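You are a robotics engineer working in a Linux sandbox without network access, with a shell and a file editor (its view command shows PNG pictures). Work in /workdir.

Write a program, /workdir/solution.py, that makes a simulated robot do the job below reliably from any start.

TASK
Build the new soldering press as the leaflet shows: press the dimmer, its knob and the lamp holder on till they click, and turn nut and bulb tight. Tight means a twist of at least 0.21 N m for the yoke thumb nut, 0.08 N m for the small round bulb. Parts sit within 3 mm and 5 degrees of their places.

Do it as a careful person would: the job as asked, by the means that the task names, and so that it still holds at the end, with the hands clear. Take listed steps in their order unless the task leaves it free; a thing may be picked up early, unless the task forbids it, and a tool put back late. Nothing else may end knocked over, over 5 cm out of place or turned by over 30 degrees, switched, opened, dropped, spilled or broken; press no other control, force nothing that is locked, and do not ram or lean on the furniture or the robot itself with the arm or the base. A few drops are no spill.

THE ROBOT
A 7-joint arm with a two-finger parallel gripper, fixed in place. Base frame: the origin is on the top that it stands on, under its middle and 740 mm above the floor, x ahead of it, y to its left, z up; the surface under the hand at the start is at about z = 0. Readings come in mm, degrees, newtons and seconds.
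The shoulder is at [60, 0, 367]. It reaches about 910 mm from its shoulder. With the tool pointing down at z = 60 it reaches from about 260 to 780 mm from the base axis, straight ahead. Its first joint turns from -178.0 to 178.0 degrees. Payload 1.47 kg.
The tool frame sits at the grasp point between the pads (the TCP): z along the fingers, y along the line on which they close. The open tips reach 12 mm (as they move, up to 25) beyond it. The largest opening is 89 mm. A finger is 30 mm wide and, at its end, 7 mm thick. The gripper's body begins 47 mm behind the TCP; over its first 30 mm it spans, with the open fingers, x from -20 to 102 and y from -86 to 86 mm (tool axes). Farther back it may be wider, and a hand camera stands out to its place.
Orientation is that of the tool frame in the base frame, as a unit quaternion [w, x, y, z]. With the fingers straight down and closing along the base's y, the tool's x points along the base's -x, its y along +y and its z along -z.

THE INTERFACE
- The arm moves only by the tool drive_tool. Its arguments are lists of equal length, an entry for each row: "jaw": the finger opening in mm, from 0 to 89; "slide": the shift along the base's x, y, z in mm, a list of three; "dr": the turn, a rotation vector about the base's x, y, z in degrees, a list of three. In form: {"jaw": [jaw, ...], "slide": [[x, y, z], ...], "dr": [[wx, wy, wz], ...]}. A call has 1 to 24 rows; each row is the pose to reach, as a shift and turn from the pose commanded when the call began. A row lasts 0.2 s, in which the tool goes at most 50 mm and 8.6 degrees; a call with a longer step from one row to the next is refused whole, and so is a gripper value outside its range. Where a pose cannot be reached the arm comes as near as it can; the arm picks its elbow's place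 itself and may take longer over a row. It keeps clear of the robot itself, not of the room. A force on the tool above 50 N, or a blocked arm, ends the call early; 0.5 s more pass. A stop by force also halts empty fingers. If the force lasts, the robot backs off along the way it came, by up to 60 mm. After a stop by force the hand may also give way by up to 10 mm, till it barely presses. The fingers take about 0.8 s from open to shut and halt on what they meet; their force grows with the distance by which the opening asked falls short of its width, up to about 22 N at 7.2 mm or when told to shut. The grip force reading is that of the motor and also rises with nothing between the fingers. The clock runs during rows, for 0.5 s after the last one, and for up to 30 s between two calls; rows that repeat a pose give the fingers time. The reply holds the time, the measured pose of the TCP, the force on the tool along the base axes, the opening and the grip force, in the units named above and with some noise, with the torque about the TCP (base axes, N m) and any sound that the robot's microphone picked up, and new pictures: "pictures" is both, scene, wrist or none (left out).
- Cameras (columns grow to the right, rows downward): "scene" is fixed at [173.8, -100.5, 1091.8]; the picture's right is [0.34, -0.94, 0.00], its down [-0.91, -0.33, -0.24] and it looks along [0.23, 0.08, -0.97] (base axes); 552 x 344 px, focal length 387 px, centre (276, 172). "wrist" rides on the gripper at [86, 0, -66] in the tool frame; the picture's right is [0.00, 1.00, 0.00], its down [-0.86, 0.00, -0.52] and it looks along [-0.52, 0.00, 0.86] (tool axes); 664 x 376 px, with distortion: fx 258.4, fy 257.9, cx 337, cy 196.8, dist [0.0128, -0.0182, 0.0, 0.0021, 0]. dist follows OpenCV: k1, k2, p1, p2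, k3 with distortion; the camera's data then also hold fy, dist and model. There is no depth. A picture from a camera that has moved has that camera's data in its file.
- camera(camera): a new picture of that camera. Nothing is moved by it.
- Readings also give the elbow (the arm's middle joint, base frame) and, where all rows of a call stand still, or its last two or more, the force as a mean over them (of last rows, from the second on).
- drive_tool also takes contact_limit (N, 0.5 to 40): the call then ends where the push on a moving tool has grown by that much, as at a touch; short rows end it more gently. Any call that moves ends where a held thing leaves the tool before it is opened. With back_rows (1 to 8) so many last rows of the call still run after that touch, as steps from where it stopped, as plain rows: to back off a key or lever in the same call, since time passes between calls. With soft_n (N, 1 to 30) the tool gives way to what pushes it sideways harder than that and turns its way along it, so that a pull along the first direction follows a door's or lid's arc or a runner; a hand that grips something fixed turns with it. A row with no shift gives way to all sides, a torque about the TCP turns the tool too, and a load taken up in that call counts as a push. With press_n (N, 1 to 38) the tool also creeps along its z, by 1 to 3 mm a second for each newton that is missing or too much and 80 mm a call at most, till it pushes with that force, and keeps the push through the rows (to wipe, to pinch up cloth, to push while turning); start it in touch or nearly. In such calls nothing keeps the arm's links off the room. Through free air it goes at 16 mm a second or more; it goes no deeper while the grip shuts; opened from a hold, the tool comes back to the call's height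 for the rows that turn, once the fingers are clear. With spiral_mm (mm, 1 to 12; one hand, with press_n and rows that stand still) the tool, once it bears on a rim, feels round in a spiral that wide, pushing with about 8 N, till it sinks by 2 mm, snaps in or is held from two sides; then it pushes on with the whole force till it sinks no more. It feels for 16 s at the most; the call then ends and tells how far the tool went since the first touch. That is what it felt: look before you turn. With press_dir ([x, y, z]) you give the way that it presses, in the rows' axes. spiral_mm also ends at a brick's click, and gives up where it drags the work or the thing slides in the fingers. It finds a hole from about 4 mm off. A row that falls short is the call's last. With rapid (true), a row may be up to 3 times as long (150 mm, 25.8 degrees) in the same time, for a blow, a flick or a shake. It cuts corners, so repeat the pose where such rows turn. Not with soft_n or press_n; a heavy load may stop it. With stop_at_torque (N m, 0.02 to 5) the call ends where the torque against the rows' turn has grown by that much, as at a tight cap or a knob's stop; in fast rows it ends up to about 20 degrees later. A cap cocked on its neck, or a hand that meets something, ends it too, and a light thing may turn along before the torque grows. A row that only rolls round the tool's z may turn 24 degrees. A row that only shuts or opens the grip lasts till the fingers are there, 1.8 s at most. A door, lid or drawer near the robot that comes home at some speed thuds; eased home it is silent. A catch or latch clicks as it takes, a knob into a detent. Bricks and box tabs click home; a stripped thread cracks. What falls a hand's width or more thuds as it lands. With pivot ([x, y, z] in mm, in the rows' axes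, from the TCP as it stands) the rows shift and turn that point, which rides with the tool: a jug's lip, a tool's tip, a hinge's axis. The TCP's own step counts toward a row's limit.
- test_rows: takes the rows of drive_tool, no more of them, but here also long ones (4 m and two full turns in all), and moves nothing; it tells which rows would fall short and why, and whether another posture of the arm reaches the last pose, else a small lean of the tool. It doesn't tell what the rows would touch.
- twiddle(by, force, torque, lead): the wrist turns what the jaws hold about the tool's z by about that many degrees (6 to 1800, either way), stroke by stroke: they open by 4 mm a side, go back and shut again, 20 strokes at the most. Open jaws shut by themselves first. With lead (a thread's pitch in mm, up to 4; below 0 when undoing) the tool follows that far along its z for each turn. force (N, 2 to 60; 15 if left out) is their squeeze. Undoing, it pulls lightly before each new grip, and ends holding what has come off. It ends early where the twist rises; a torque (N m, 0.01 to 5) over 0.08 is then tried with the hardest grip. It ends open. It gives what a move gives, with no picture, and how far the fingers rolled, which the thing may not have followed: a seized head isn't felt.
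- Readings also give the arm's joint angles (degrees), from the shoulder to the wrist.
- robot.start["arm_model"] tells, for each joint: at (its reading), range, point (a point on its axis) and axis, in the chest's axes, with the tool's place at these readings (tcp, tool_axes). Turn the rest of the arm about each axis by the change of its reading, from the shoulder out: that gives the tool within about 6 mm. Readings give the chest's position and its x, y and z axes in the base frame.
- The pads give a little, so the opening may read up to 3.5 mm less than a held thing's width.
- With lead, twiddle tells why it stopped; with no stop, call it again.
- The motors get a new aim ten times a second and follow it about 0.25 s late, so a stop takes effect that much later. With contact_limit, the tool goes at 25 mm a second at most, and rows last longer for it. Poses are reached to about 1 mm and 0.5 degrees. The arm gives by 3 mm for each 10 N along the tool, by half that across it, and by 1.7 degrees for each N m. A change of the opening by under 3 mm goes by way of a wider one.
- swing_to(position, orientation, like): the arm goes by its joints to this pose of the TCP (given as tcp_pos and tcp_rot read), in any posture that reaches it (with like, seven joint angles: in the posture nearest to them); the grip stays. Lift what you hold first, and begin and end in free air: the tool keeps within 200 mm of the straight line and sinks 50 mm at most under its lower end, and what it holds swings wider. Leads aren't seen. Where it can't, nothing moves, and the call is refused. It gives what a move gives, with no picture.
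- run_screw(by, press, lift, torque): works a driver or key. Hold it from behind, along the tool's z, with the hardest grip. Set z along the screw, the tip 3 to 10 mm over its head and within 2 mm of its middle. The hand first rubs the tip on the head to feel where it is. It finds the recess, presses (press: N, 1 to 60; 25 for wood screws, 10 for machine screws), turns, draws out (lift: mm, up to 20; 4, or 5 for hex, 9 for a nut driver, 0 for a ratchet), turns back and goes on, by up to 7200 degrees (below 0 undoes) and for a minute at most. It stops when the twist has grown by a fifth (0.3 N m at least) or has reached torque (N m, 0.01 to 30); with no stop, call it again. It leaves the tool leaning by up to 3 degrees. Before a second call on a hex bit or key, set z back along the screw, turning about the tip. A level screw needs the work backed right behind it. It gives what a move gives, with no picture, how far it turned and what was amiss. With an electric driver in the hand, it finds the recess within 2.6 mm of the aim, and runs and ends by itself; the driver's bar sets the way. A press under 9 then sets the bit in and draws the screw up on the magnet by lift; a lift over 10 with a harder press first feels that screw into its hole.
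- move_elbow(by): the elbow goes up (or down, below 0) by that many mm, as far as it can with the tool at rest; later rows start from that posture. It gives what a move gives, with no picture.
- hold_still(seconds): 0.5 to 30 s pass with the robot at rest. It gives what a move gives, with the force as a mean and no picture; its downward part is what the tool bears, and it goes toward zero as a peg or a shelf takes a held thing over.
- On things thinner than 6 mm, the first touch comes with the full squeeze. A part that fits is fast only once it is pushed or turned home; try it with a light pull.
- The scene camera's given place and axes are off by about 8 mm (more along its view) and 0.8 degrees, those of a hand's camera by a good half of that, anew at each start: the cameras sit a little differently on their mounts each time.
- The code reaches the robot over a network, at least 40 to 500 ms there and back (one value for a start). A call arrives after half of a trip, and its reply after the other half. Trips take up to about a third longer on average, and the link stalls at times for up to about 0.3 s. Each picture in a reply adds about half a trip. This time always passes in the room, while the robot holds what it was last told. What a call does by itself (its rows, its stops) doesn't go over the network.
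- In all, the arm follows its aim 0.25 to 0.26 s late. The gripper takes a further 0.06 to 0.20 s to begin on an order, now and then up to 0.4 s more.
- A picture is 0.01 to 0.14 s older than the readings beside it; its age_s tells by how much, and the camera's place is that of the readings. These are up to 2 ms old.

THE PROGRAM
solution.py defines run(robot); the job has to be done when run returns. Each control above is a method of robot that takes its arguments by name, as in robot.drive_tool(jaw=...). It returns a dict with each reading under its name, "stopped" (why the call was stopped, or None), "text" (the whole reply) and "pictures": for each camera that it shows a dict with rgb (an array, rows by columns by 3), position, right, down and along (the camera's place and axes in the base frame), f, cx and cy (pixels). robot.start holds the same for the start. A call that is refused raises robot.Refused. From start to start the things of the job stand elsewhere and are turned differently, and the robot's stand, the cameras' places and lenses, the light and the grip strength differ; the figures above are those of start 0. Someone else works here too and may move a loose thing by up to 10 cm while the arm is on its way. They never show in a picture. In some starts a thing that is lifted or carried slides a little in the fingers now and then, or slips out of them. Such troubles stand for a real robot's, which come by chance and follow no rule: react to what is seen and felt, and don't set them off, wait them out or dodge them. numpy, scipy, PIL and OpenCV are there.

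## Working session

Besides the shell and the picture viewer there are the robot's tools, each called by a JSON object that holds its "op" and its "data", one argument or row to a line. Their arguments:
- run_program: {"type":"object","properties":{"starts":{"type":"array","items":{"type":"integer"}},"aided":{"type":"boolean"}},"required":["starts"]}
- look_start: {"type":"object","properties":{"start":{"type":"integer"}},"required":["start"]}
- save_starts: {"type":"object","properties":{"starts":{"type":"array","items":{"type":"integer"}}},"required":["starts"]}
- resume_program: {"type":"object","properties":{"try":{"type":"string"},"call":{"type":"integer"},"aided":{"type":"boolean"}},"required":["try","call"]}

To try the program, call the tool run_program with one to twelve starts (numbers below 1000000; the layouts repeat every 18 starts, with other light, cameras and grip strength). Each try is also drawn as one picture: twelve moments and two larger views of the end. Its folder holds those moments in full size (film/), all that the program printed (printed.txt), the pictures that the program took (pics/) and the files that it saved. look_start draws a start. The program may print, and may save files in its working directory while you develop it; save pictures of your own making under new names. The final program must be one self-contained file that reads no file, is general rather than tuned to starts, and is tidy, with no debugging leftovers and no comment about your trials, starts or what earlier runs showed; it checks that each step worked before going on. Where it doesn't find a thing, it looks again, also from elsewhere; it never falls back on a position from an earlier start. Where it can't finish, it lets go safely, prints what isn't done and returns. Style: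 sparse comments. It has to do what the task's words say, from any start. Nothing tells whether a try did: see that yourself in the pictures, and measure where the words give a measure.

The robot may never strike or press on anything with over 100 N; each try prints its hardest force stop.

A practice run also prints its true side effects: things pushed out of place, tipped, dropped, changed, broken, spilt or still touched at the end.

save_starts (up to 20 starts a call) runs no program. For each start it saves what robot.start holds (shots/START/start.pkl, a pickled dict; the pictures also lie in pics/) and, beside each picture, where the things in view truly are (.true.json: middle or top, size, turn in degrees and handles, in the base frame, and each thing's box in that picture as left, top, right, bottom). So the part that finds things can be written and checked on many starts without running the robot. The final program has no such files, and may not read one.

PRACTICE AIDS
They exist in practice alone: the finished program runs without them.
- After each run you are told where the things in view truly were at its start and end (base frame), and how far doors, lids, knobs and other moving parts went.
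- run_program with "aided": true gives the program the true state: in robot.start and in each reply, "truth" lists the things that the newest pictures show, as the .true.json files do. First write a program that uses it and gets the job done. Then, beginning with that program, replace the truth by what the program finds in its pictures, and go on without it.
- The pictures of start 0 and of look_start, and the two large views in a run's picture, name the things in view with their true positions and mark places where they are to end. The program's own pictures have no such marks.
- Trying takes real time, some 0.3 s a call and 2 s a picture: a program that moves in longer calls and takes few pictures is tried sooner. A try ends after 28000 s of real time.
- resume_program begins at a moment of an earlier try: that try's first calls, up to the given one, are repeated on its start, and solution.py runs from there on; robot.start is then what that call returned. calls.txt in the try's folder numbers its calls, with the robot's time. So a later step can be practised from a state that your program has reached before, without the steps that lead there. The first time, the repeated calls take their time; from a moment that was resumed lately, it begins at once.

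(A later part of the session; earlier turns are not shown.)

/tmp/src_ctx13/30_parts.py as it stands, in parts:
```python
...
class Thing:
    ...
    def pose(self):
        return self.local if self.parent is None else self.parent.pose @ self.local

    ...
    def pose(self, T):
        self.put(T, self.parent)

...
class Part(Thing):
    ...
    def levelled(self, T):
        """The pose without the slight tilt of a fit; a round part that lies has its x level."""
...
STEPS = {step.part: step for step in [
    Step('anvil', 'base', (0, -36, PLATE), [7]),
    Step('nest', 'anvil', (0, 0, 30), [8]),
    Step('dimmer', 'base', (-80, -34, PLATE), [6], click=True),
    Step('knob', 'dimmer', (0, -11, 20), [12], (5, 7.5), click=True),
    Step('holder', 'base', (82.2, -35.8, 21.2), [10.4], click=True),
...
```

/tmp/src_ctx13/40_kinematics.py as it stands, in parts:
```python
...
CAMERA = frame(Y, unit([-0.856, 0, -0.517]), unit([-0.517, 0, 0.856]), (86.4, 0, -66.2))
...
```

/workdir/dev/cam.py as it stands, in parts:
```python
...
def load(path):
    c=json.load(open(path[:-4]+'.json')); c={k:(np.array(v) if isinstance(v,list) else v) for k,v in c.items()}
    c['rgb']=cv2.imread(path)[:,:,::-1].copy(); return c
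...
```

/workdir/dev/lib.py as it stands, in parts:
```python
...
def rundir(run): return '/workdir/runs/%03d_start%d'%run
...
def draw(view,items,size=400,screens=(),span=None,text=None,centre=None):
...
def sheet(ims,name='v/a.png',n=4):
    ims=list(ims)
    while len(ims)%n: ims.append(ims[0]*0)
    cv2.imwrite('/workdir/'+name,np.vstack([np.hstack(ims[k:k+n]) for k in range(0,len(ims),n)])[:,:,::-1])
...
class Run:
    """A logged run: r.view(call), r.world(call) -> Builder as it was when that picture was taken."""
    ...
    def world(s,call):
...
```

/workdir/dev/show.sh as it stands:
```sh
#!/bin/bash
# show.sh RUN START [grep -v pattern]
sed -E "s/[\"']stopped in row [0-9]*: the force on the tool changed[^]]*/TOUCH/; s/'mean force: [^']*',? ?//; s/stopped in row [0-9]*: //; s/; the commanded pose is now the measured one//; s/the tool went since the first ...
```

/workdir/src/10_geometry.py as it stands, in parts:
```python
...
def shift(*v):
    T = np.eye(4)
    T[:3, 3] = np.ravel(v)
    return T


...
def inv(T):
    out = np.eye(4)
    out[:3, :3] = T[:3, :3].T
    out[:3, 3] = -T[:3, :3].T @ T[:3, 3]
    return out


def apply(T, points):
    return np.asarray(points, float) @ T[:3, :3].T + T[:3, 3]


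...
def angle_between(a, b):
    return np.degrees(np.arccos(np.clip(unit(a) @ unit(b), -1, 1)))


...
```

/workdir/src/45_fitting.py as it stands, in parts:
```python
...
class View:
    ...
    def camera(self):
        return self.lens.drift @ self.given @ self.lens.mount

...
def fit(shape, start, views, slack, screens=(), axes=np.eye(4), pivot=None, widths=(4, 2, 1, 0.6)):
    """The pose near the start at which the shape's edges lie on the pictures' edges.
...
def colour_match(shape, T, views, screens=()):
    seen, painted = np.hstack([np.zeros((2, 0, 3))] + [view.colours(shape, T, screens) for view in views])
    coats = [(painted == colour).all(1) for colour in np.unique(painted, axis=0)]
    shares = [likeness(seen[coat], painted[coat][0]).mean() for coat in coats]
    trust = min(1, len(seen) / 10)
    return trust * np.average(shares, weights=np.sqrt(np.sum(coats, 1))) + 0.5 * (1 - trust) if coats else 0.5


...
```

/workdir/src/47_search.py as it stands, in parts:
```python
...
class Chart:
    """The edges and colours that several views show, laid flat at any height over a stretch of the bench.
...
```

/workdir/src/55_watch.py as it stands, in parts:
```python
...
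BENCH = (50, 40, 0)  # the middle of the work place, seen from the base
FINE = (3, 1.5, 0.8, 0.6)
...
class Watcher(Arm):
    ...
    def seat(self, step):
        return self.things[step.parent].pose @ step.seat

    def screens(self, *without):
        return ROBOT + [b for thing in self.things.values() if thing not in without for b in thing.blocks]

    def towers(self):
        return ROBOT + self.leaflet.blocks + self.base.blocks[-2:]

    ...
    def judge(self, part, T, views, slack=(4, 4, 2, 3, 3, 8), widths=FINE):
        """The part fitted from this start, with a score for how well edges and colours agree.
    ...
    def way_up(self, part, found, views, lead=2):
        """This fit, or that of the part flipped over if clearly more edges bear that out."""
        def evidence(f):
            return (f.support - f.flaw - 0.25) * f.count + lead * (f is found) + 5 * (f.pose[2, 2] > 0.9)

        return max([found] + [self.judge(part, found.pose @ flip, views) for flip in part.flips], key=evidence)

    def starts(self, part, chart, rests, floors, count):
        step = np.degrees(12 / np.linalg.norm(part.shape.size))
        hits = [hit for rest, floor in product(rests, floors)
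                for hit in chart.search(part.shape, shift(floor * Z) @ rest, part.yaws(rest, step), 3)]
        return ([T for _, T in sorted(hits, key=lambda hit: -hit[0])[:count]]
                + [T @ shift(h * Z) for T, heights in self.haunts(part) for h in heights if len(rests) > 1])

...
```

```bash
cd /workdir; bash dev/show.sh 40 116 | grep -n "holder\|found" | head -40; echo ------; bash dev/show.sh 40 123 "felt\|landed" | sed -n '/===== holder/,$p' | head -50; echo -----; bash dev/show.sh 40 120 | sed -n '/===== anvil/,/===== dimmer/p' | head -50
```

```text
1:21/22s found anvil 0.97 [57.5 342.4 0.5] [10.0]
2:21/22s found nest 0.86 [136.7 429.8 0.3] [10.0]
3:21/22s found dimmer 0.97 [480.0 192.9 0.5] [10.0]
4:21/22s found knob 1.02 [166.7 161.8 1.8] [10.0]
5:21/22s found holder 0.49 [434.7 27.9 -7.3] [10.0]
6:21/22s found bulb 1.01 [598.1 73.9 0.8] [10.0]
7:21/22s found carriage 1.10 [489.2 445.0 0.4] [10.0]
8:21/22s found yoke 1.11 [395.3 310.0 0.0] [10.0]
9:21/22s found nut 0.95 [348.1 189.6 0.0] [10.0]
10:21/22s found guard 0.92 [131.9 259.9 0.7] [10.0]
11:21/22s found anvil 0.97 [57.5 342.4 0.5] [10.0]
12:21/22s found nest 0.86 [136.7 429.8 0.3] [10.0]
13:21/22s found dimmer 0.97 [480.0 192.9 0.5] [10.0]
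14:21/22s found knob 1.02 [166.7 161.8 1.8] [10.0]
15:21/22s found holder 0.49 [434.7 27.9 -7.3] [10.0]
16:21/22s found bulb 1.01 [598.1 73.9 0.8] [10.0]
17:21/22s found carriage 1.10 [489.2 445.0 0.4] [10.0]
18:21/22s found yoke 1.11 [395.3 310.0 0.0] [10.0]
19:21/22s found nut 0.95 [348.1 189.6 0.0] [10.0]
20:21/22s found guard 0.92 [131.9 259.9 0.7] [10.0]
105:238/316s ===== holder
106:256/335s found holder 0.51 [223.8 277.0 52.2] [-10.0]
107:262/361s close holder 2 score 0.19 support 0.18 n 289 (53.2 178.9) [1.0 20.4]
108:299/417s found holder 0.47 [229.6 276.8 49.5] [-10.0]
109:299/417s found holder 0.42 [244.4 263.4 50.3] [-10.0]
110:306/447s close holder 2 score 0.16 support 0.12 n 289 (7.1 5.6) [-1.0 76.5]
111:313/454s close holder 2 score 0.17 support 0.15 n 287 (52.8 177.5) [1.0 19.3]
112:holder: the holder is not to be seen
116:323/464s ===== holder
117:341/485s found holder 0.51 [223.8 276.8 52.2] [-10.0]
118:347/511s close holder 2 score 0.19 support 0.18 n 289 (53.5 179.7) [1.0 20.2]
119:384/571s found holder 0.44 [231.9 274.1 36.9] [9.9]
120:392/602s close holder 2 score -0.12 support 0.12 n 266 (3.2 5.3) [1.0 17.5]
121:holder: the holder is not to be seen
125:404/617s ===== holder
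------
199/310s ===== holder
207/322s close holder 2 score 0.87 support 0.67 n 265 (0.7 0.6) [1.0 -0.6]
207/322s plan holder slant 10 hold 1.5 take 0.9 ahead 0.1  [0.0 4.6 52.7]
213/334s before holder score 0.68 support 0.66 n 152 (1.8 0.8) (0.5 0.8)
216/339s closed 36.0 36 28.1 [0.0 -0.0 0.2]
217/339s held holder 0.58 [-0.6 -0.1 -1.0]
222/346s refit base 0.71 n 318 [-0.4 0.2 0.0] [-0.0 0.0 -0.2]
222/346s in hand holder n 141 0.60 [-0.1 -0.1 -0.2] 0.1 0.61 [0.0 -0.1 -0.3] 0.1 0.60 [0.0 -0.1 -0.4] 0.3 
222/346s held holder 0.61 [0.0 -0.1 -0.3]
226/354s   at [-0.1 0.2 3.2] F [2.1 0.2 0.6] touch
228/356s HEARD snap in drive_tool
228/356s   at [-0.5 0.1 2.0] F [3.2 2.0 -3.3] touch
235/366s seated? holder score 0.78 support 0.68 n 304 [0.3 -0.8 0.9] tilt 0.8
235/366s ===== bulb
243/375s close bulb 2 score 1.04 support 0.65 n 169 (1.5 2.0) [1.0 -0.3]
243/375s plan bulb slant 0 hold 4.0 take 0.0 ahead 0.1  [0.0 0.0 61.8]
249/386s before bulb score 0.94 support 0.67 n 94 (1.3 0.4) (1.3 0.6)
253/393s closed 44.3 44.6 27.9 [-0.1 0.2 0.2]
254/393s held bulb 0.38 [-0.2 -0.1 -0.1]
259/401s refit base 0.74 n 588 [0.1 0.4 0.0] [-0.0 -0.0 0.1]
259/401s in hand bulb n 95 0.39 [0.0 -0.1 0.5] -0.1 0.42 [-0.3 -0.1 0.9] -0.1 0.42 [-0.2 -0.1 0.8] -0.3 
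259/401s held bulb 0.42 [-0.3 -0.1 0.9]
259/401s refit holder 0.61 n 119 [-0.0 0.2 0.1] [-0.0 0.1 -0.0]
266/410s   at [0.7 -0.4 12.7] F [0.6 -0.4 0.5] 
273/419s seated? bulb score 0.96 support 0.65 n 161 [-0.5 0.0 7.6] tilt 0.3
278/424s refit base 0.75 n 588 [0.2 -0.2 -0.1] [-0.0 -0.0 0.0]
282/432s refit base 0.77 n 647 [-1.3 0.2 0.0] [0.1 -0.0 0.0]
282/432s spindle -165 -5 [-1.3 0.2 0.1]
404/585s seated? bulb score 0.98 support 0.66 n 161 [0.0 -0.7 0.3] tilt 0.7
404/585s ===== left rod
Traceback (most recent call last):
  File "solution.py", line 2371, in run
    try: _run(L)
         ~~~~^^^
  File "solution.py", line 2289, in run
    builder.build()
    ~~~~~~~~~~~~~^^
  File "solution.py", line 2262, in build
    self.assemble(step)
    ~~~~~~~~~~~~~^^^^^^
  File "solution.py", line 2301, in _limited
    if step.part == 'left rod' or _count[step.part] > 2: raise _Guard('UPTO')
                                                         ^^^^^^^^^^^^^^^^^^^^
<run_path>._Guard: UPTO

-----
33/64s ===== anvil
41/74s close anvil 2 score 0.95 support 0.63 n 317 (2.0 3.0) [1.0 -0.9]
41/74s plan anvil slant 0 hold 0.7 take 0.6 ahead 0.3  [0.0 0.0 41.1]
46/80s before anvil score 1.08 support 0.75 n 165 (0.9 0.8) (0.7 0.6)
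49/86s closed 40.2 40 27.8 [0.3 0.2 0.1]
50/86s held anvil 0.50 [0.0 0.0 0.1]
55/94s refit base 0.72 n 543 [0.7 -0.1 0.1] [-0.0 0.1 -0.1]
55/94s in hand anvil n 144 0.39 [0.3 0.2 0.6] -0.1 0.41 [-0.1 0.2 1.1] -0.1 0.41 [-0.1 0.2 1.1] -0.3 
55/94s held anvil 0.41 [-0.1 0.2 1.1]
66/107s   at [0.1 0.1 -1.0] F [0.2 0.4 -3.4] touch
73/114s seated? anvil score 0.60 support 0.53 n 285 [0.4 -0.6 -1.1] tilt 0.1
73/114s ===== nest
81/128s close nest 2 score 0.99 support 0.65 n 307 (0.7 2.0) [1.0 0.2]
81/128s plan nest slant 0 hold 2.3 take 0.8 ahead 0.8  [0.0 0.0 30.1]
85/133s before nest score 0.89 support 0.76 n 156 (0.8 0.5) (0.2 0.3)
89/138s closed 25.9 26 27.7 [-0.1 -0.0 0.5]
90/138s held nest 0.64 [-0.1 -0.0 0.0]
95/148s refit base 0.65 n 552 [-0.4 0.2 -0.2] [-0.1 0.0 0.2]
95/148s in hand nest n 118 0.60 [-0.2 0.0 -0.0] -0.1 0.60 [-0.3 0.0 0.0] -0.1 0.61 [-0.5 0.0 0.1] 0.3 
95/148s held nest 0.60 [-0.3 0.0 0.0]
95/148s refit anvil 0.48 n 76 [0.3 0.3 0.1] [-0.0 0.1 0.4]
105/160s   at [-0.6 0.5 0.9] F [-0.6 0.3 1.1] touch
113/173s seated? nest score 0.84 support 0.59 n 339 [-0.9 0.5 0.4] tilt 1.1
113/173s ===== dimmer
```

```bash
cd /workdir && cat > /tmp/a.py <<'E'
exec(open('/workdir/dev/lib.py').read())
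r=Run(40,116); b=r.world(24); p=b.parts['holder']
V=[r.views[c] for c in sorted(r.views) if 0<c<=21]
T=shift(433,28,0)
print(b.rack.pose[:3,3], apply(inv(b.base.pose),(433,28,0)))
for h in (0,3):
    f=b.judge(p,shift(h*Z)@T,V); print(f.score,f.support,f.count,f.flaw,f.pose[:3,3],f.pose[:3,2],colour_match(p.shape,f.pose,V,b.screens(p)))
f0=fit(p.shape,T,V,[.5]*6,b.screens(p),widths=FINE[2:]); print(f0.support,f0.count,f0.pose[:3,3])
chart = Chart(V, b.base.pose @ shift(BENCH), (400, 400), 2.0, b.towers())
for S in b.starts(p, chart, p.rests, [0], 7):
    f=b.judge(p,S,V); print(S[:3,3],S[:3,2],'->','%.2f %.2f'%(f.score,f.support),f.count,f.pose[:3,3],f.pose[:3,2])
sheet([draw(v,[(p.shape,T)],300,b.screens(p),span=70,centre=apply(T,20*Z),text=str(v.call)) for v in V])
E
python /tmp/a.py
```

```text
[394.53  99.08   0.  ] [327.13 163.51   0.  ]
0.49203832858701857 0.49428121262689745 267 0.2160418391227722 [434.75  27.84  -7.29] [0.02 0.   1.  ] 0.42759791016578674
0.8151645474408663 0.5742102228377856 263 0.0 [432.88  28.23   0.18] [-0.  0.  1.] 0.4819086492061615
0.5794775277460235 263 [432.88  28.27  -0.02]
[433.49  27.13   0.  ] [0. 0. 1.] -> 0.50 0.50 266 [434.87  27.89  -7.31] [0.01 0.   1.  ]
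[233.45 273.09   0.  ] [0. 0. 1.] -> -0.03 0.37 398 [231.72 273.92  -8.18] [ 0.06 -0.03  1.  ]
[233.45 273.09  42.  ] [-0. -0. -1.] -> -0.08 0.32 104 [233.8  272.69  35.74] [-0.  0. -1.]
[431.49  29.13  42.  ] [-0. -0. -1.] -> 0.43 0.29 258 [430.38  27.53  41.34] [ 0.13 -0.   -0.99]
[131.45 261.08  42.  ] [-0. -0. -1.] -> -0.10 0.40 268 [131.93 258.85  40.79] [-0.04 -0.09 -1.  ]
[281.43 399.1    0.  ] [0. 0. 1.] -> 0.00 0.36 420 [284.69 397.77 -10.41] [-0.07  0.01  1.  ]
[232.11 250.31   5.02] [0.06 0.7  0.71] -> -0.09 0.34 311 [232.43 251.03   1.28] [0.04 0.65 0.76]
[394.53  99.08  42.6 ] [-0.  0.  1.] -> 0.13 0.07 390 [398.08 100.46  40.18] [ 0.05 -0.01  1.  ]
[394.53  99.08  17.6 ] [-0.  0.  1.] -> -0.05 0.19 372 [395.02  89.89  18.93] [ 0.03 -0.05  1.  ]
[394.53  99.08  42.6 ] [-0.  0.  1.] -> 0.05 0.10 381 [396.7  105.21  39.44] [ 0.03 -0.11  0.99]
[394.53  99.08  17.6 ] [-0.  0.  1.] -> -0.31 0.09 349 [398.61  88.18  15.87] [-0.02  0.09  1.  ]
[233.65 272.89  31.6 ] [0. 0. 1.] -> 0.17 0.13 570 [233.67 275.43  21.61] [ 0.01 -0.15  0.99]
[233.65 272.89  21.2 ] [0. 0. 1.] -> 0.18 0.14 505 [235.4  272.1   18.75] [-0.1   0.08  0.99]
```

View /workdir/v/a.png

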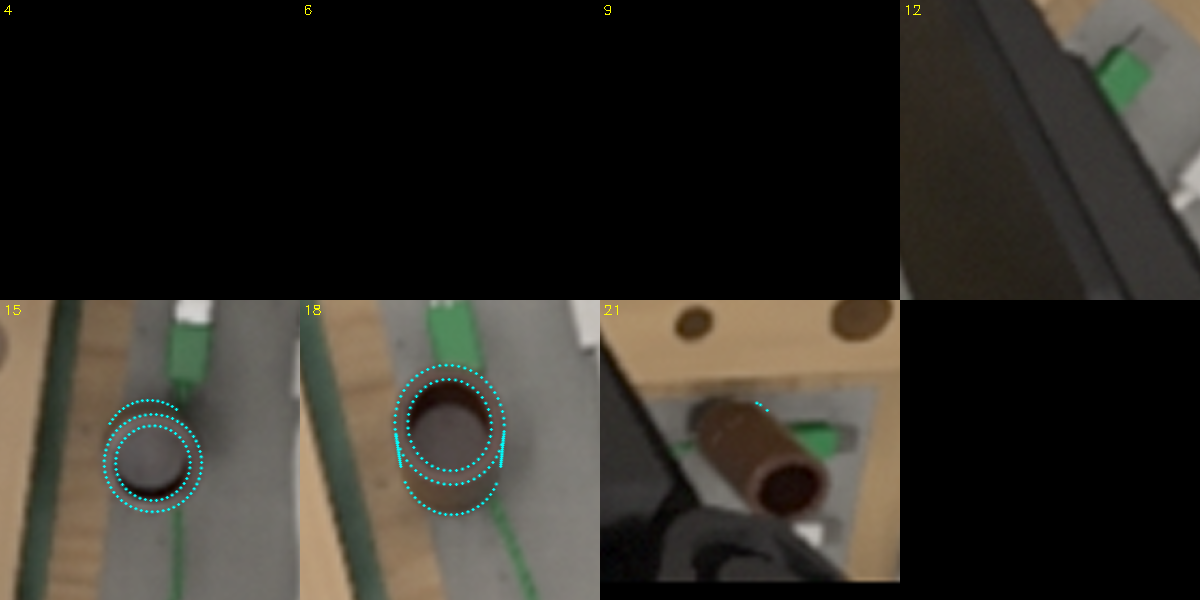

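```bash
cd /workdir && awk '{printf "%s %s %s; ", $1,$2,substr($4,1,5)}' runs/039_start123/calls.txt | tr ';' '\n' | awk '$1>255' | grep -n "camer" | awk '{printf "%s@%s ",$2,$3}'; cat >> dev/lib.py <<'E'
def pic_views(n,start,lens,opening=50):
    out={}
    for f in sorted(glob.glob(rundir((n,start))+'/pics/*_wrist.json')):
        p=json.load(open(f)); p['rgb']=cv2.imread(f[:-4]+'png')[:,:,::-1].copy()
        v=View(p,lens,None); tool=v.camera@inv(lens.mount)@inv(CAMERA); v=View(p,lens,tool,opening); v.call=int(os.path.basename(f).split('_')[0]); out[v.call]=v
    return out
E
cat > /tmp/a.py <<'E'
exec(open('/workdir/dev/lib.py').read())
r=Run(40,123); b=r.world(404); p=b.parts['bulb']; step=STEPS['bulb']
V=pic_views(39,123,r.lens,55); seat=b.seat(step); ims=[]
mid=apply(seat,p.shape.middle)
near=[c for c,v in V.items() if c>255 and np.linalg.norm(v.eye-mid)<260 and angle_between(mid-v.eye,v.camera[:3,2])<8]
print(near)
for a,c in zip(near,near[1:]):
    if c-a<8:
        fs=[b.judge(p,seat@shift(h*Z),[V[a],V[c]],(1,1,2,1.5,1.5,2)) for h in (0,21,4,8)]
        f=max(fs,key=lambda f:f.score); w=b.way_up(p,f,[V[a],V[c]],14)
        print(a,c,'%.2f'%f.score,(inv(seat)@f.pose)[:3,3],'tilt %.1f'%angle_between(f.pose[:3,2],Z), 'flip' if w is not f else '')
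sheet([draw(V[c],[(p.shape,seat),(b.parts['holder'].shape,b.parts['holder'].pose)],300,span=170,text=str(c)) for c in near[:12]])
E
python /tmp/a.py
```

```text
258@412.0 263@422.7 270@432.2 274@437.3 279@442.7 283@450.0 318@508.5 331@525.2 335@532.4 410@629.0 424@648.0 428@655.1 466@704.0 470@708.9 474@714.2 479@722.2 484@728.6 488@735.3 492@740.5 495@745.2 499@749.9 504@755.8 508@763.2 532@793.2 536@798.1 540@803.4 544@809.1 546@812.4 550@817.6 553@825.5 556@829.3 561@836.2 566@842.1 570@849.4 583@866.8 587@871.7 591@877.0 595@883.0 597@885.7 601@890.9 604@898.0 607@901.6 612@908.5 617@914.2 621@921.6 635@940.2 639@945.1 643@950.3 647@956.5 649@959.3 653@964.5 657@972.5 660@977.1 663@980.6 668@986.6 672@993.9 694@1019.6 698@1024.6 702@1029.9 705@1032.8 709@1038.3 712@1042.2 715@1046.6 718@1051.0 722@1055.9 727@1061.8 731@1069.2 748@1091.5 752@1096.3 756@1101.5 760@1107.5 763@1110.9 [300, 307, 312, 317, 321, 372, 376, 454, 469, 473, 512, 517, 521, 526, 543, 547, 552, 556, 581, 585, 589, 593, 606, 611, 616, 620, 633, 638, 642, 646, 658, 663, 668, 673, 687, 691, 695, 699, 714, 717, 722, 726, 748, 753, 757, 760, 773, 777, 782, 786, 804, 808, 812, 816]
300 307 0.48 [-0.46 -0.9   7.2 ] tilt 0.9 
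307 312 0.95 [-0.23 -0.89  7.51] tilt 0.5 
312 317 1.01 [-0.15 -0.59  7.68] tilt 0.9 
317 321 0.65 [-0.13 -0.5   7.83] tilt 0.8 
372 376 0.65 [-0.06 -0.35  6.34] tilt 0.8 
469 473 0.60 [-0.41 -0.58  2.71] tilt 1.0 
512 517 0.93 [-0.19 -0.84  0.27] tilt 0.8 
517 521 0.94 [-0.07 -0.67  0.14] tilt 0.9 
521 526 0.96 [-0.26 -0.34  0.2 ] tilt 1.1 
543 547 1.16 [-0.03 -0.89  0.2 ] tilt 0.4 
547 552 0.81 [ 0.42 -0.31 -1.54] tilt 2.0 
552 556 0.68 [-0.36 -0.58  0.83] tilt 0.6 
581 585 0.94 [ 0.04 -0.74  0.17] tilt 0.4 
585 589 0.94 [-0.08 -0.47  0.2 ] tilt 0.8 
589 593 0.90 [-0.12 -0.41  0.52] tilt 0.9 
606 611 1.16 [-0.01 -0.84 -0.15] tilt 0.5 
611 616 0.81 [ 0.5  -0.28 -1.35] tilt 1.9 
616 620 0.66 [-0.31 -0.59  1.  ] tilt 0.5 
633 638 0.96 [ 0.12 -1.04  0.36] tilt 0.4 
638 642 0.94 [-0.16 -0.42  0.26] tilt 0.8 
642 646 0.92 [-0.09 -0.49  0.4 ] tilt 0.8 
658 663 1.13 [ 0.21 -0.69 -0.27] tilt 0.7 
663 668 0.84 [ 0.59 -0.29 -1.18] tilt 1.7 
668 673 0.72 [ 0.05 -0.5   0.78] tilt 0.4 
687 691 0.93 [-0.17 -0.83  0.18] tilt 0.5 
691 695 0.95 [-0.21 -0.44  0.17] tilt 0.9 
695 699 0.92 [-0.12 -0.51  0.22] tilt 0.8 
714 717 1.14 [ 0.13 -0.76 -0.18] tilt 0.5 
717 722 0.82 [ 0.61 -0.33 -1.27] tilt 1.7 
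722 726 0.71 [ 0.26 -0.32  0.65] tilt 0.6 
748 753 0.93 [-0.05 -0.95  0.21] tilt 0.5 
753 757 0.95 [-0.17 -0.47  0.29] tilt 0.8 
757 760 0.87 [-0.22 -0.47  0.56] tilt 0.5 
773 777 1.15 [ 0.1  -0.78 -0.01] tilt 0.7 
777 782 0.76 [ 0.47 -0.19 -1.55] tilt 1.9 
782 786 0.66 [-0.04 -0.38  0.83] tilt 0.5 
804 808 0.91 [ 0.07 -0.92  0.23] tilt 0.5 
808 812 0.94 [-0.17 -0.56  0.17] tilt 1.0 
812 816 0.95 [-0.1  -0.6   0.46] tilt 0.8 
```

View /workdir/v/a.png

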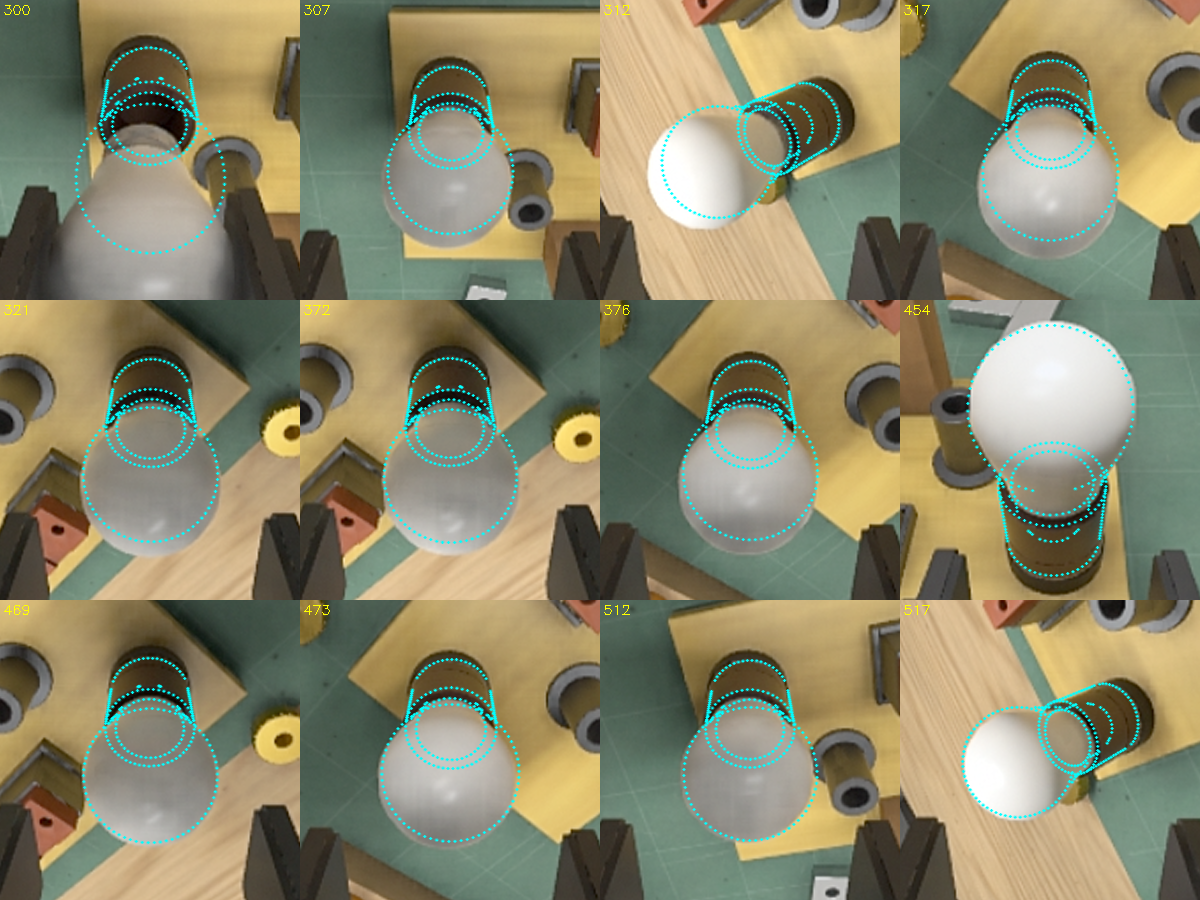

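```bash
cd /workdir && cat > /tmp/a.py <<'E'
exec(open('/workdir/dev/lib.py').read())
r=Run(40,123); b=r.world(404); p=b.parts['holder']; step=STEPS['holder']
V=pic_views(39,123,r.lens,47); seat=b.seat(step); ims=[]
print([c for c in V if 230<c<520])
T=p.pose
for c in V:
    if 321<c<470 and c not in (372,376,469):
        f=b.judge(p,T,[V[c]],(2, 2, 1, 1, 1, 3), FINE[1:]); print(c,'%.2f'%f.score,f.count,(inv(seat)@f.pose)[:3,3],angle_between(f.pose[:3,2],Z)); T=p.levelled(f.pose)
        ims.append(draw(V[c],[(p.shape,f.pose)],500,span=150,text=str(c)))
sheet(ims,n=2)
E
python /tmp/a.py; grep -h -A1 "press again holder" runs/03[2-8]_*/notes.txt | grep before | cut -c1-100 | head -40
```

```text
[231, 234, 239, 243, 250, 255, 260, 271, 275, 278, 284, 290, 294, 300, 307, 312, 317, 321, 358, 372, 376, 454, 469, 473, 512, 517]
358 0.79 106 [2.42 2.94 2.17] 1.6140009161917177
454 0.50 87 [1.48 2.77 1.52] 0.6657528104583208
357/501s before holder score 0.82 support 0.57 n 107 (0.4 0.6) (0.4 0.6)
393/553s before holder score 0.86 support 0.61 n 97 (0.8 0.0) (0.8 0.0)
326/476s before holder score 0.69 support 0.44 n 106 (1.2 0.9) (1.2 0.9)
455/645s before holder score 0.82 support 0.57 n 105 (1.2 0.4) (1.2 0.4)
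453/651s before holder score 0.25 support 0.00 n 0 (0.0 0.0) (0.0 0.0)
483/696s before holder score 0.25 support 0.00 n 0 (0.0 0.0) (0.0 0.0)
538/769s before holder score 0.25 support 0.00 n 0 (0.0 0.0) (0.0 0.0)
411/678s before holder score 0.70 support 0.45 n 105 (1.1 0.4) (1.1 0.4)
405/762s before holder score 0.81 support 0.56 n 106 (1.1 0.5) (1.1 0.5)
521/868s before holder score 0.74 support 0.49 n 107 (1.4 0.7) (1.4 0.7)
347/649s before holder score 0.70 support 0.45 n 104 (1.6 1.3) (1.6 1.3)
378/668s before holder score 0.77 support 0.52 n 106 (1.8 0.2) (1.8 0.2)
273/440s before holder score 0.75 support 0.50 n 105 (0.9 0.9) (0.9 0.9)
306/489s before holder score 0.75 support 0.50 n 85 (1.6 0.3) (1.6 0.3)
329/571s before holder score 0.77 support 0.52 n 86 (1.7 0.4) (1.7 0.4)
```

View /workdir/v/a.png

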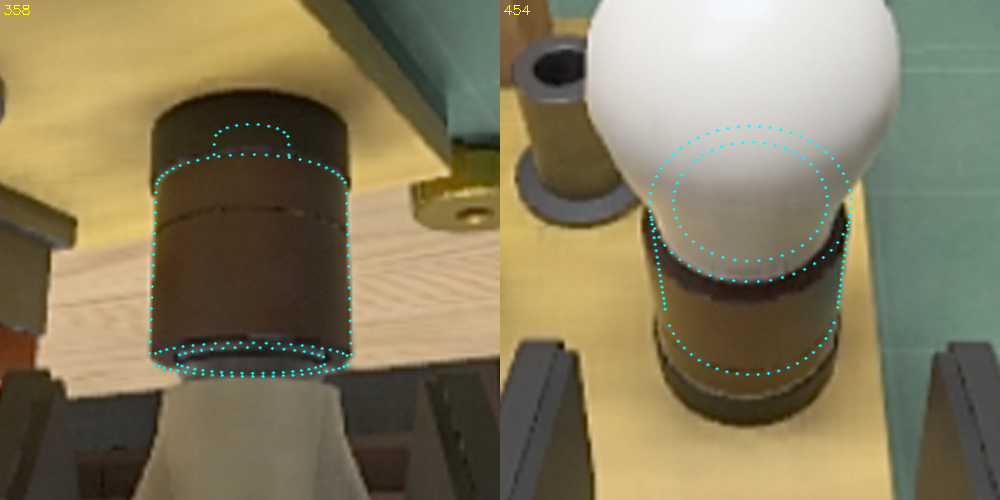

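```bash
cd /workdir; ls; wc -l src/*.py; cat src/55_watch.py
```

```text
dev
pics
runs
shots
solution.py
src
start0
v
    88 src/10_geometry.py
   212 src/20_shapes.py
   203 src/30_parts.py
   148 src/40_kinematics.py
   208 src/45_fitting.py
    75 src/47_search.py
   204 src/50_arm.py
   334 src/55_watch.py
   217 src/60_grasp.py
   127 src/65_handle.py
   184 src/68_mount.py
   133 src/69_screw.py
   146 src/70_job.py
  2279 total
# ---------------------------------------------------------------- looking

TABLE = block((-2000, 2000), (-2000, 2000), (-100, 0))
UNSEEN = block((-2000, 2000), (-2000, 2000), (0, 280))
BENCH = (50, 40, 0)  # the middle of the work place, seen from the base
FINE = (3, 1.5, 0.8, 0.6)


def yellow_spots(view, count=3):
    xs, ys = np.arange(0, 900, 4.0), np.arange(-700, 700, 4.0)
    grid = np.stack(np.broadcast_arrays(xs, ys[:, None], PLATE), -1)
    pixels = view.project(grid)
    r, g, b = np.moveaxis(view.sample(view.rgb, pixels).astype(np.float32) + 4, 2, 0)
    yellow = cv2.blur(np.clip(np.log(g * g / (r * b)), 0, 0.8) * (r > g) * (g > 50) * view.inside(pixels), (35, 35))
    for _ in range(count):
        j, i = np.unravel_index(yellow.argmax(), yellow.shape)
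        yield grid[j, i] * (1, 1, 0)
        cv2.circle(yellow, (int(i), int(j)), 40, 0, -1)


def neighbours(base):
    """Keep-out zones round the work place: the wall, the other kits and their leaflets."""
    zones = [block((-1200, 1200), (460, 600), (0, 1500)), block((-1200, -350), (-110, 240), (0, 50)),
             block((490, 900), (-45, 115), (0, 60))]
    for x in ((-900, -370), (385, 900)):
        zones += moved(shift(0, 248, 0) @ turn(X, 61.6), [block(x, (0, 310), (-90, 0))])
    return moved(base, zones)


class Watcher(Arm):
    """Knows where things are."""

    def __init__(self, robot):
        super().__init__(robot)
        self.lens = Lens()
        self.parts = kit()
        self.base, self.stand = Thing('base', base_shape()), Thing('stand', stand_shape())
        self.rack, self.leaflet = Thing('rack', rack_shape()), Thing('leaflet', leaflet_shape())
        self.things = {thing.name: thing for thing in
                       [self.base, self.stand, self.rack, self.leaflet] + list(self.parts.values())}
        self.zones = [UNSEEN]
        self.first_views, self.first_blocks = [], []
        self.held = self.grasp = None
        self.width = 0.0

    def call(self, name, **arguments):
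        reply = super().call(name, **arguments)
        part, loose = self.held, self.opening < max(self.width - 7, 0.75 * self.width)
        gone = 'left the tool' in (reply.get('stopped') or '')
        if part and (loose or gone):
            self.resume()
            if part.slender and self.opening > 6 and not gone:
                self.grasp = shift(0, 0, part.shape.size[2] + 8 - self.grasp[2, 3]) @ self.grasp
                self.width = self.opening
                raise Trouble(f'the {part.name} has slid down to its thin end')
            self.held, part.lost_at, part.ghost = None, self.tool @ inv(self.grasp), []
            self.forget(part)
            raise Dropped(f'the {part.name} slipped out of the fingers')
        return reply

    def forget(self, part):
        for rider in self.parts.values():
            if rider.parent is part:
                rider.put(rider.pose)
        part.put(None)

    def lose(self, part):
        """Has the part searched for round its last place, which the hand keeps off till then."""
        part.lost_at, part.ghost = part.pose, moved(np.eye(4), part.blocks, 25)
        self.forget(part)

    def seat(self, step):
        return self.things[step.parent].pose @ step.seat

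    def screens(self, *without):
        return ROBOT + [b for thing in self.things.values() if thing not in without for b in thing.blocks]

    def towers(self):
        return ROBOT + self.leaflet.blocks + self.base.blocks[-2:]

    def obstacles(self, *without):
        ghosts = [b for part in self.parts.values() if part.local is None for b in part.ghost]
        return [TABLE] + self.zones + ghosts + self.screens(self.held, *without)

    def hand(self):
        spheres = hand_balls(self.opening)
        if self.held:
            spheres = np.vstack([spheres, placed(inv(self.grasp), self.held.shape.balls)[0]])
        return spheres

    def go(self, T, q=None):
        self.travel(T, solve(T)[0][0] if q is None else q, self.obstacles(), self.hand())

    def snap(self):
        if self.held:
            self.held.put(self.tool @ inv(self.grasp))
        picture = self.call('camera', camera='wrist')['pictures']['wrist']
        self.lens.compare(picture['position'], self.tool)
        return View(picture, self.lens, self.tool, self.opening)

    def look(self, point, distance, lean=0.0, earlier=(), subject=None, size=15.0):
        """A picture of the point, if any place allows it, from another side than the earlier pictures."""
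        sights = [-Z] + [np.sin(np.radians(a)) * compass(b) - np.cos(np.radians(a)) * Z
                         for a in (12, 24, 36, 48, 60) for b in range(0, 360, 30)]
        marks = point + size * np.array([(0, 0, 0.3), (1, 0, 0), (-1, 0, 0), (0, 1, 0), (0, -1, 0)])
        screens, tools, costs = self.screens(subject, self.held), [], []
        for sight, far in product(sights, (1, 1.2, 1.5)):
            cost = (abs(angle_between(sight, -Z) - lean) / 15 + 4 * (far - 1)
                    + 6 * hidden(marks, point - sight * distance * far, screens).mean()
                    + sum(max(0, 50 - angle_between(sight, point - view.eye)) / 10 for view in earlier))
            for roll in (0, 35, -35, 70, -70):
                tools.append(camera_pose(point, sight, distance * far, roll))
                costs.append(cost + abs(roll) / 70)
        order = [i for i in np.argsort(costs) if tools[i][2, 2] < -0.25]
        for some in np.array_split(order, 4):
            T = np.array(tools)[some]
            q, room = solve(T)
            fine = (room > 5) & (room_for(T, q, self.obstacles(), self.hand()) > 14)
            effort = np.array(costs)[some] + np.abs(q - self.joints).max(1) / 60
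            for i in [i for i in np.argsort(effort) if fine[i]][:3]:
                try:
                    self.go(T[i], q[i])
                except Trouble:
                    if self.reading['stopped']:
                        raise
                    continue
                return [self.snap()]
        return []

    def find_base(self):
        self.raise_by(max(0, 420 - self.aim[2, 3]))
        for spot in yellow_spots(View(self.robot.start['pictures']['scene'], Lens())):
            views = []
            for lean in (0, 20):
                views += self.look(spot, 450, lean, views)
                if views:
                    chart = Chart(views, shift(spot), (200, 200), 2.5)
                    score, T = chart.search(self.base.shape, np.eye(4), range(0, 360, 3))[0]
                    if score > 0.5:
                        self.base.pose = T
                        return views
        raise Trouble('the base is not to be seen')

    def overview(self, lean=0):
        spots = ((-230, -150), (-230, 130), (30, 150), (290, 250), (290, -60), (30, -190))
        return sum((self.look(apply(self.base.pose, (x, y, 0)), 440, lean, subject=self.base) for x, y in spots), [])

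    def calibrate(self, views, widths):
        known = [thing for thing in (self.base, self.stand, self.rack) if thing.local is not None]
        poses = calibrate([(thing.shape, thing.pose) for thing in known], views, self.lens, widths)
        for thing, T in zip(known, poses):
            thing.pose = shift(0, 0, -T[2, 3]) @ T
        seen = np.vstack([view.colours(self.base.shape, self.base.pose)[0] for view in views])
        self.lens.gain = (self.lens.gain * YELLOW / np.median(seen, 0)).astype(np.float32)

    def find_furniture(self, thing, views, middle, half, yaws, rise=4.0, shape=None):
        shape = shape or thing.shape
        chart = Chart(views, self.base.pose @ shift(*middle, 0), half, 3.0 if rise < 5 else 5.0, ROBOT, rise)
        fits = [fit(shape, T, views, (8, 8, 0.01, 0.01, 0.01, 3), self.screens(thing, *self.parts.values()))
                for _, T in chart.search(shape, np.eye(4), yaws, 3, 25)]
        best = max(fits, key=lambda f: f.support)
        if best.support > 0.33:
            thing.pose = best.pose
        return best.support > 0.33

    def find_stand(self, views):
        loaded = stand_shape()
        for name, place in STAND_PLACES.items():
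            if 'rod' not in name and self.parts[name].parent in (None, self.stand):
                loaded.add(self.parts[name].shape, shift(place))
        return self.find_furniture(self.stand, views, (-230, 50), (250, 290), range(-45, 46, 3), shape=loaded)

    def survey(self):
        views = self.find_base()
        for lean in (0, 18):
            views += self.overview(lean)
            self.calibrate(views, (8, 6, 4, 3, 2, 1))
            self.find_furniture(self.rack, views, (250, 60), (250, 300), range(0, 360, 3))
            if (self.find_furniture(self.leaflet, views, (0, 330), (400, 330), np.arange(-21, 22, 1.5), 268 / 12)
                    and self.find_stand(views)):
                break
        else:
            raise Trouble('the stand or the leaflet is not to be seen')
        for name, place in STAND_PLACES.items():
            self.parts[name].put(self.stand.pose @ shift(place), self.stand)
        self.calibrate(views, (2, 1))
        self.find_parts([part for part in self.parts.values() if part.local is None], views)
        self.zones = neighbours(self.base.pose)
        close = []
        for lean in (35, 35, 10):
            close += self.look(apply(self.base.pose, (0, -20, 35)), 200, lean, close, self.base)
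        self.calibrate(views + close, (3, 2, 1, 0.7, 0.7))
        self.first_views = views + close
        self.first_blocks = moved(np.eye(4), [b for part in self.parts.values() for b in part.blocks], 4)

    def find_again(self, thing):
        """Looks for the base, the stand or the rack round its last place."""
        views = []
        for lean in (0, 22):
            views += self.look(thing.pose[:3, 3], 450, lean, views, thing)
        if thing is self.stand:
            return self.find_stand(views)
        middle = apply(inv(self.base.pose), thing.pose[:3, 3])[:2]
        return self.find_furniture(thing, views, middle, (260, 260), range(0, 360, 3))

    def refit(self, thing, views):
        """Follows small shifts of a thing; tells whether the pictures leave no doubt that it has stayed."""
        slack = (1.5, 1.5, 0.1, 0.05, 0.05, 0.5) if thing is self.base else (0.5, 0.5, 0.3, 0.3, 0.3, 1)
        found = fit(thing.shape, thing.pose, views, slack, self.screens(thing), pivot=thing.pose[:3, 3], widths=FINE)
        note('refit', thing.name, '%.2f n %d' % (found.support, found.count), (inv(thing.pose) @ found.pose)[:3, 3], rotvec(inv(thing.pose) @ found.pose))
        if found.support > 0.3 and found.count > 25:
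            thing.pose = found.pose
        return found.support > 0.3 or found.count < 100

    def haunts(self, part):
        """Holes, pegs and seats that may hold the part, with the heights at which it can rest there."""
        step, found = STEPS[part.name], []
        if part.name in STAND_PLACES:
            depth = {'iron': 100, 'rod': 32}.get(part.name.split()[-1], 12)
            found.append((self.stand.pose @ shift(STAND_PLACES[part.name]), [depth, 0]))
        if part.name in RACK_PLACES and self.rack.local is not None:
            found += [(self.rack.pose @ turn(Z, yaw) @ shift(RACK_PLACES[part.name]), [25, 0]) for yaw in (0, 180)]
        if step.parent == 'base' or self.things[step.parent].parent not in (None, self.stand):
            found.append((self.seat(step), step.rims + [0]))
        return found

    def sunk(self, part, T):
        """How far the part, at this pose, has to go up to be out of such a place."""
        depths = [heights[0] - H[2, 3] for place, heights in self.haunts(part) for H in [inv(place) @ T]
                  if np.hypot(*H[:2, 3]) < 6 and H[2, 3] > -6 and H[2, 2] > 0.975]
        return max([0] + depths)

    def judge(self, part, T, views, slack=(4, 4, 2, 3, 3, 8), widths=FINE):
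        """The part fitted from this start, with a score for how well edges and colours agree.

        Its flaw, which is taken off the score, is being afloat or inside something.
        """
        screens = self.screens(part)
        found = fit(part.shape, T, views, slack, screens, widths=widths)
        colour = min(0.5 * colour_match(part.shape, found.pose, views, screens), found.support)
        afloat = clearance(placed(found.pose, part.shape.balls), screens + [TABLE])[0]
        found.flaw = 0 if self.sunk(part, found.pose) else np.interp(afloat, (-13, -3, 5, 15), (0.5, 0, 0, 0.2))
        found.score = (found.support * min(1, found.count / 50) + colour) / part.shape.cover - found.flaw
        if part.slender and found.pose[2, 2] < 0.9:
            beyond = fit(part.shape.runs_on, found.pose, views, [0.01] * 6, screens, pivot=T[:3, 3], widths=FINE[3:])
            found.score -= max(0, beyond.support - 0.15)
        return found

    def way_up(self, part, found, views, lead=2):
        """This fit, or that of the part flipped over if clearly more edges bear that out."""
        def evidence(f):
            return (f.support - f.flaw - 0.25) * f.count + lead * (f is found) + 5 * (f.pose[2, 2] > 0.9)

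        return max([found] + [self.judge(part, found.pose @ flip, views) for flip in part.flips], key=evidence)

    def starts(self, part, chart, rests, floors, count):
        step = np.degrees(12 / np.linalg.norm(part.shape.size))
        hits = [hit for rest, floor in product(rests, floors)
                for hit in chart.search(part.shape, shift(floor * Z) @ rest, part.yaws(rest, step), 3)]
        return ([T for _, T in sorted(hits, key=lambda hit: -hit[0])[:count]]
                + [T @ shift(h * Z) for T, heights in self.haunts(part) for h in heights if len(rests) > 1])

    def find_parts(self, parts, views):
        chart = Chart(views, self.base.pose @ shift(BENCH), (400, 400), 2.0, self.towers())
        starts = [self.starts(part, chart, part.rests[:None if part.name in RACK_PLACES else 1], [0], 7)
                  for part in parts]
        for part, some in list(zip(parts, starts)) * 2:
            best = max((self.judge(part, T, views) for T in some), key=lambda f: f.score)
            part.put(best.pose if best.score > part.least + 0.1 else None)
            note('found', part.name, '%.2f' % best.score, best.pose[:3, 3], best.pose[2, 2:3] * 10)

    def leads(self, part, views, middle, half, least):
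        """Where a lost part may lie, going by the edges that were not there at first."""
        area, cell = shift(*(middle - self.base.pose[:3, 3])[:2], 0) @ self.base.pose, 1.5 if half < 200 else 2.0
        past = Chart(self.first_views, area, (half, half), cell, self.towers() + self.first_blocks)
        others = [b for other in self.parts.values() for b in other.blocks]
        chart = Chart(views, area, (half, half), cell, self.towers() + others, past=past)
        starts = self.starts(part, chart, part.rests, (0, PLATE, 30), 16) + [part.lost_at] * (part.lost_at is not None)
        fits = [self.judge(part, T, views) for T in starts]
        for found in fits:
            old = fit(part.shape, found.pose, self.first_views, [0.3] * 6, self.first_blocks, widths=FINE[2:])
            found.score -= max(0, old.support - 0.15) * min(1, old.count / 50)
        places = []
        for found in sorted(fits, key=lambda f: -f.score):
            places.append(apply(found.pose, part.shape.middle))
            if found.score > least and all(np.linalg.norm(places[-1] - place) > 12 for place in places[:-1]):
                note('found', part.name, '%.2f' % found.score, places[-1], found.pose[2, 2:3] * 10)
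                yield found.pose

    def close_up(self, part, doubt):
        """Near pictures of the part, which is fitted anew if it is there; one that lies is seen from its ends too."""
        views, size = [], part.shape.size
        for lean in (40, 40) if part.middle[2] > 80 else (15, 35):
            views += self.look(part.middle, 150 + 0.7 * size.max(), lean, views, part, size.min() / 2)
        fits = [self.judge(part, shift(6 * d) @ part.pose, views) for d in (0 * X, X, -X, Y, -Y)]
        best = self.way_up(part, max(fits, key=lambda f: f.score), views)
        note('close', part.name, len(views), 'score %.2f support %.2f n %d' % (best.score, best.support, best.count), gap(best.pose, part.pose), best.pose[2, 2:])
        if best.score < part.least + doubt:
            return None
        part.pose = best.pose
        if best.pose[2, 2] < 0.9:
            for end in part.shape.bounds[:, 2]:
                views += self.look(apply(part.pose, end * Z), 155, 40, views, size=5)
            fits = [self.judge(part, part.pose @ shift(d * Z), views) for d in (0, -5, 5, -10, 10)]
            best = self.way_up(part, max(fits, key=lambda f: f.support), views)
            note('ends', part.name, len(views), 'score %.2f support %.2f n %d' % (best.score, best.support, best.count), gap(best.pose, part.pose), best.pose[2, 2:] * 10)
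        part.pose = part.levelled(best.pose)
        return views

    def locate(self, part):
        """Finds the part: where it was last seen, then round that place, then all over the bench."""
        if part.local is not None:
            views = self.close_up(part, 0.1)
            if not views and part.parent is self.stand and self.find_again(self.stand):
                views = self.close_up(part, 0.1)
            if views:
                return views
            self.lose(part)
        for lean, doubt in ((None, 0.1), (0, 0.1), (28, 0.05), (None, 0), (14, 0)):
            if lean is not None:
                views, middle, half = self.overview(lean), apply(self.base.pose, BENCH), 400
            elif part.lost_at is not None:
                views, middle, half = [], apply(part.lost_at, part.shape.middle), 180
                for tilt in (0, 25, 25):
                    views += self.look(middle * (1, 1, 0), 360, tilt, views)
            else:
                continue
            for T in list(self.leads(part, views, middle, half, part.least + doubt - 0.05))[:3]:
                part.put(T)
                views = self.close_up(part, doubt)
                if views:
                    return views
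                part.put(None)
        raise Trouble(f'the {part.name} is not to be seen')
```

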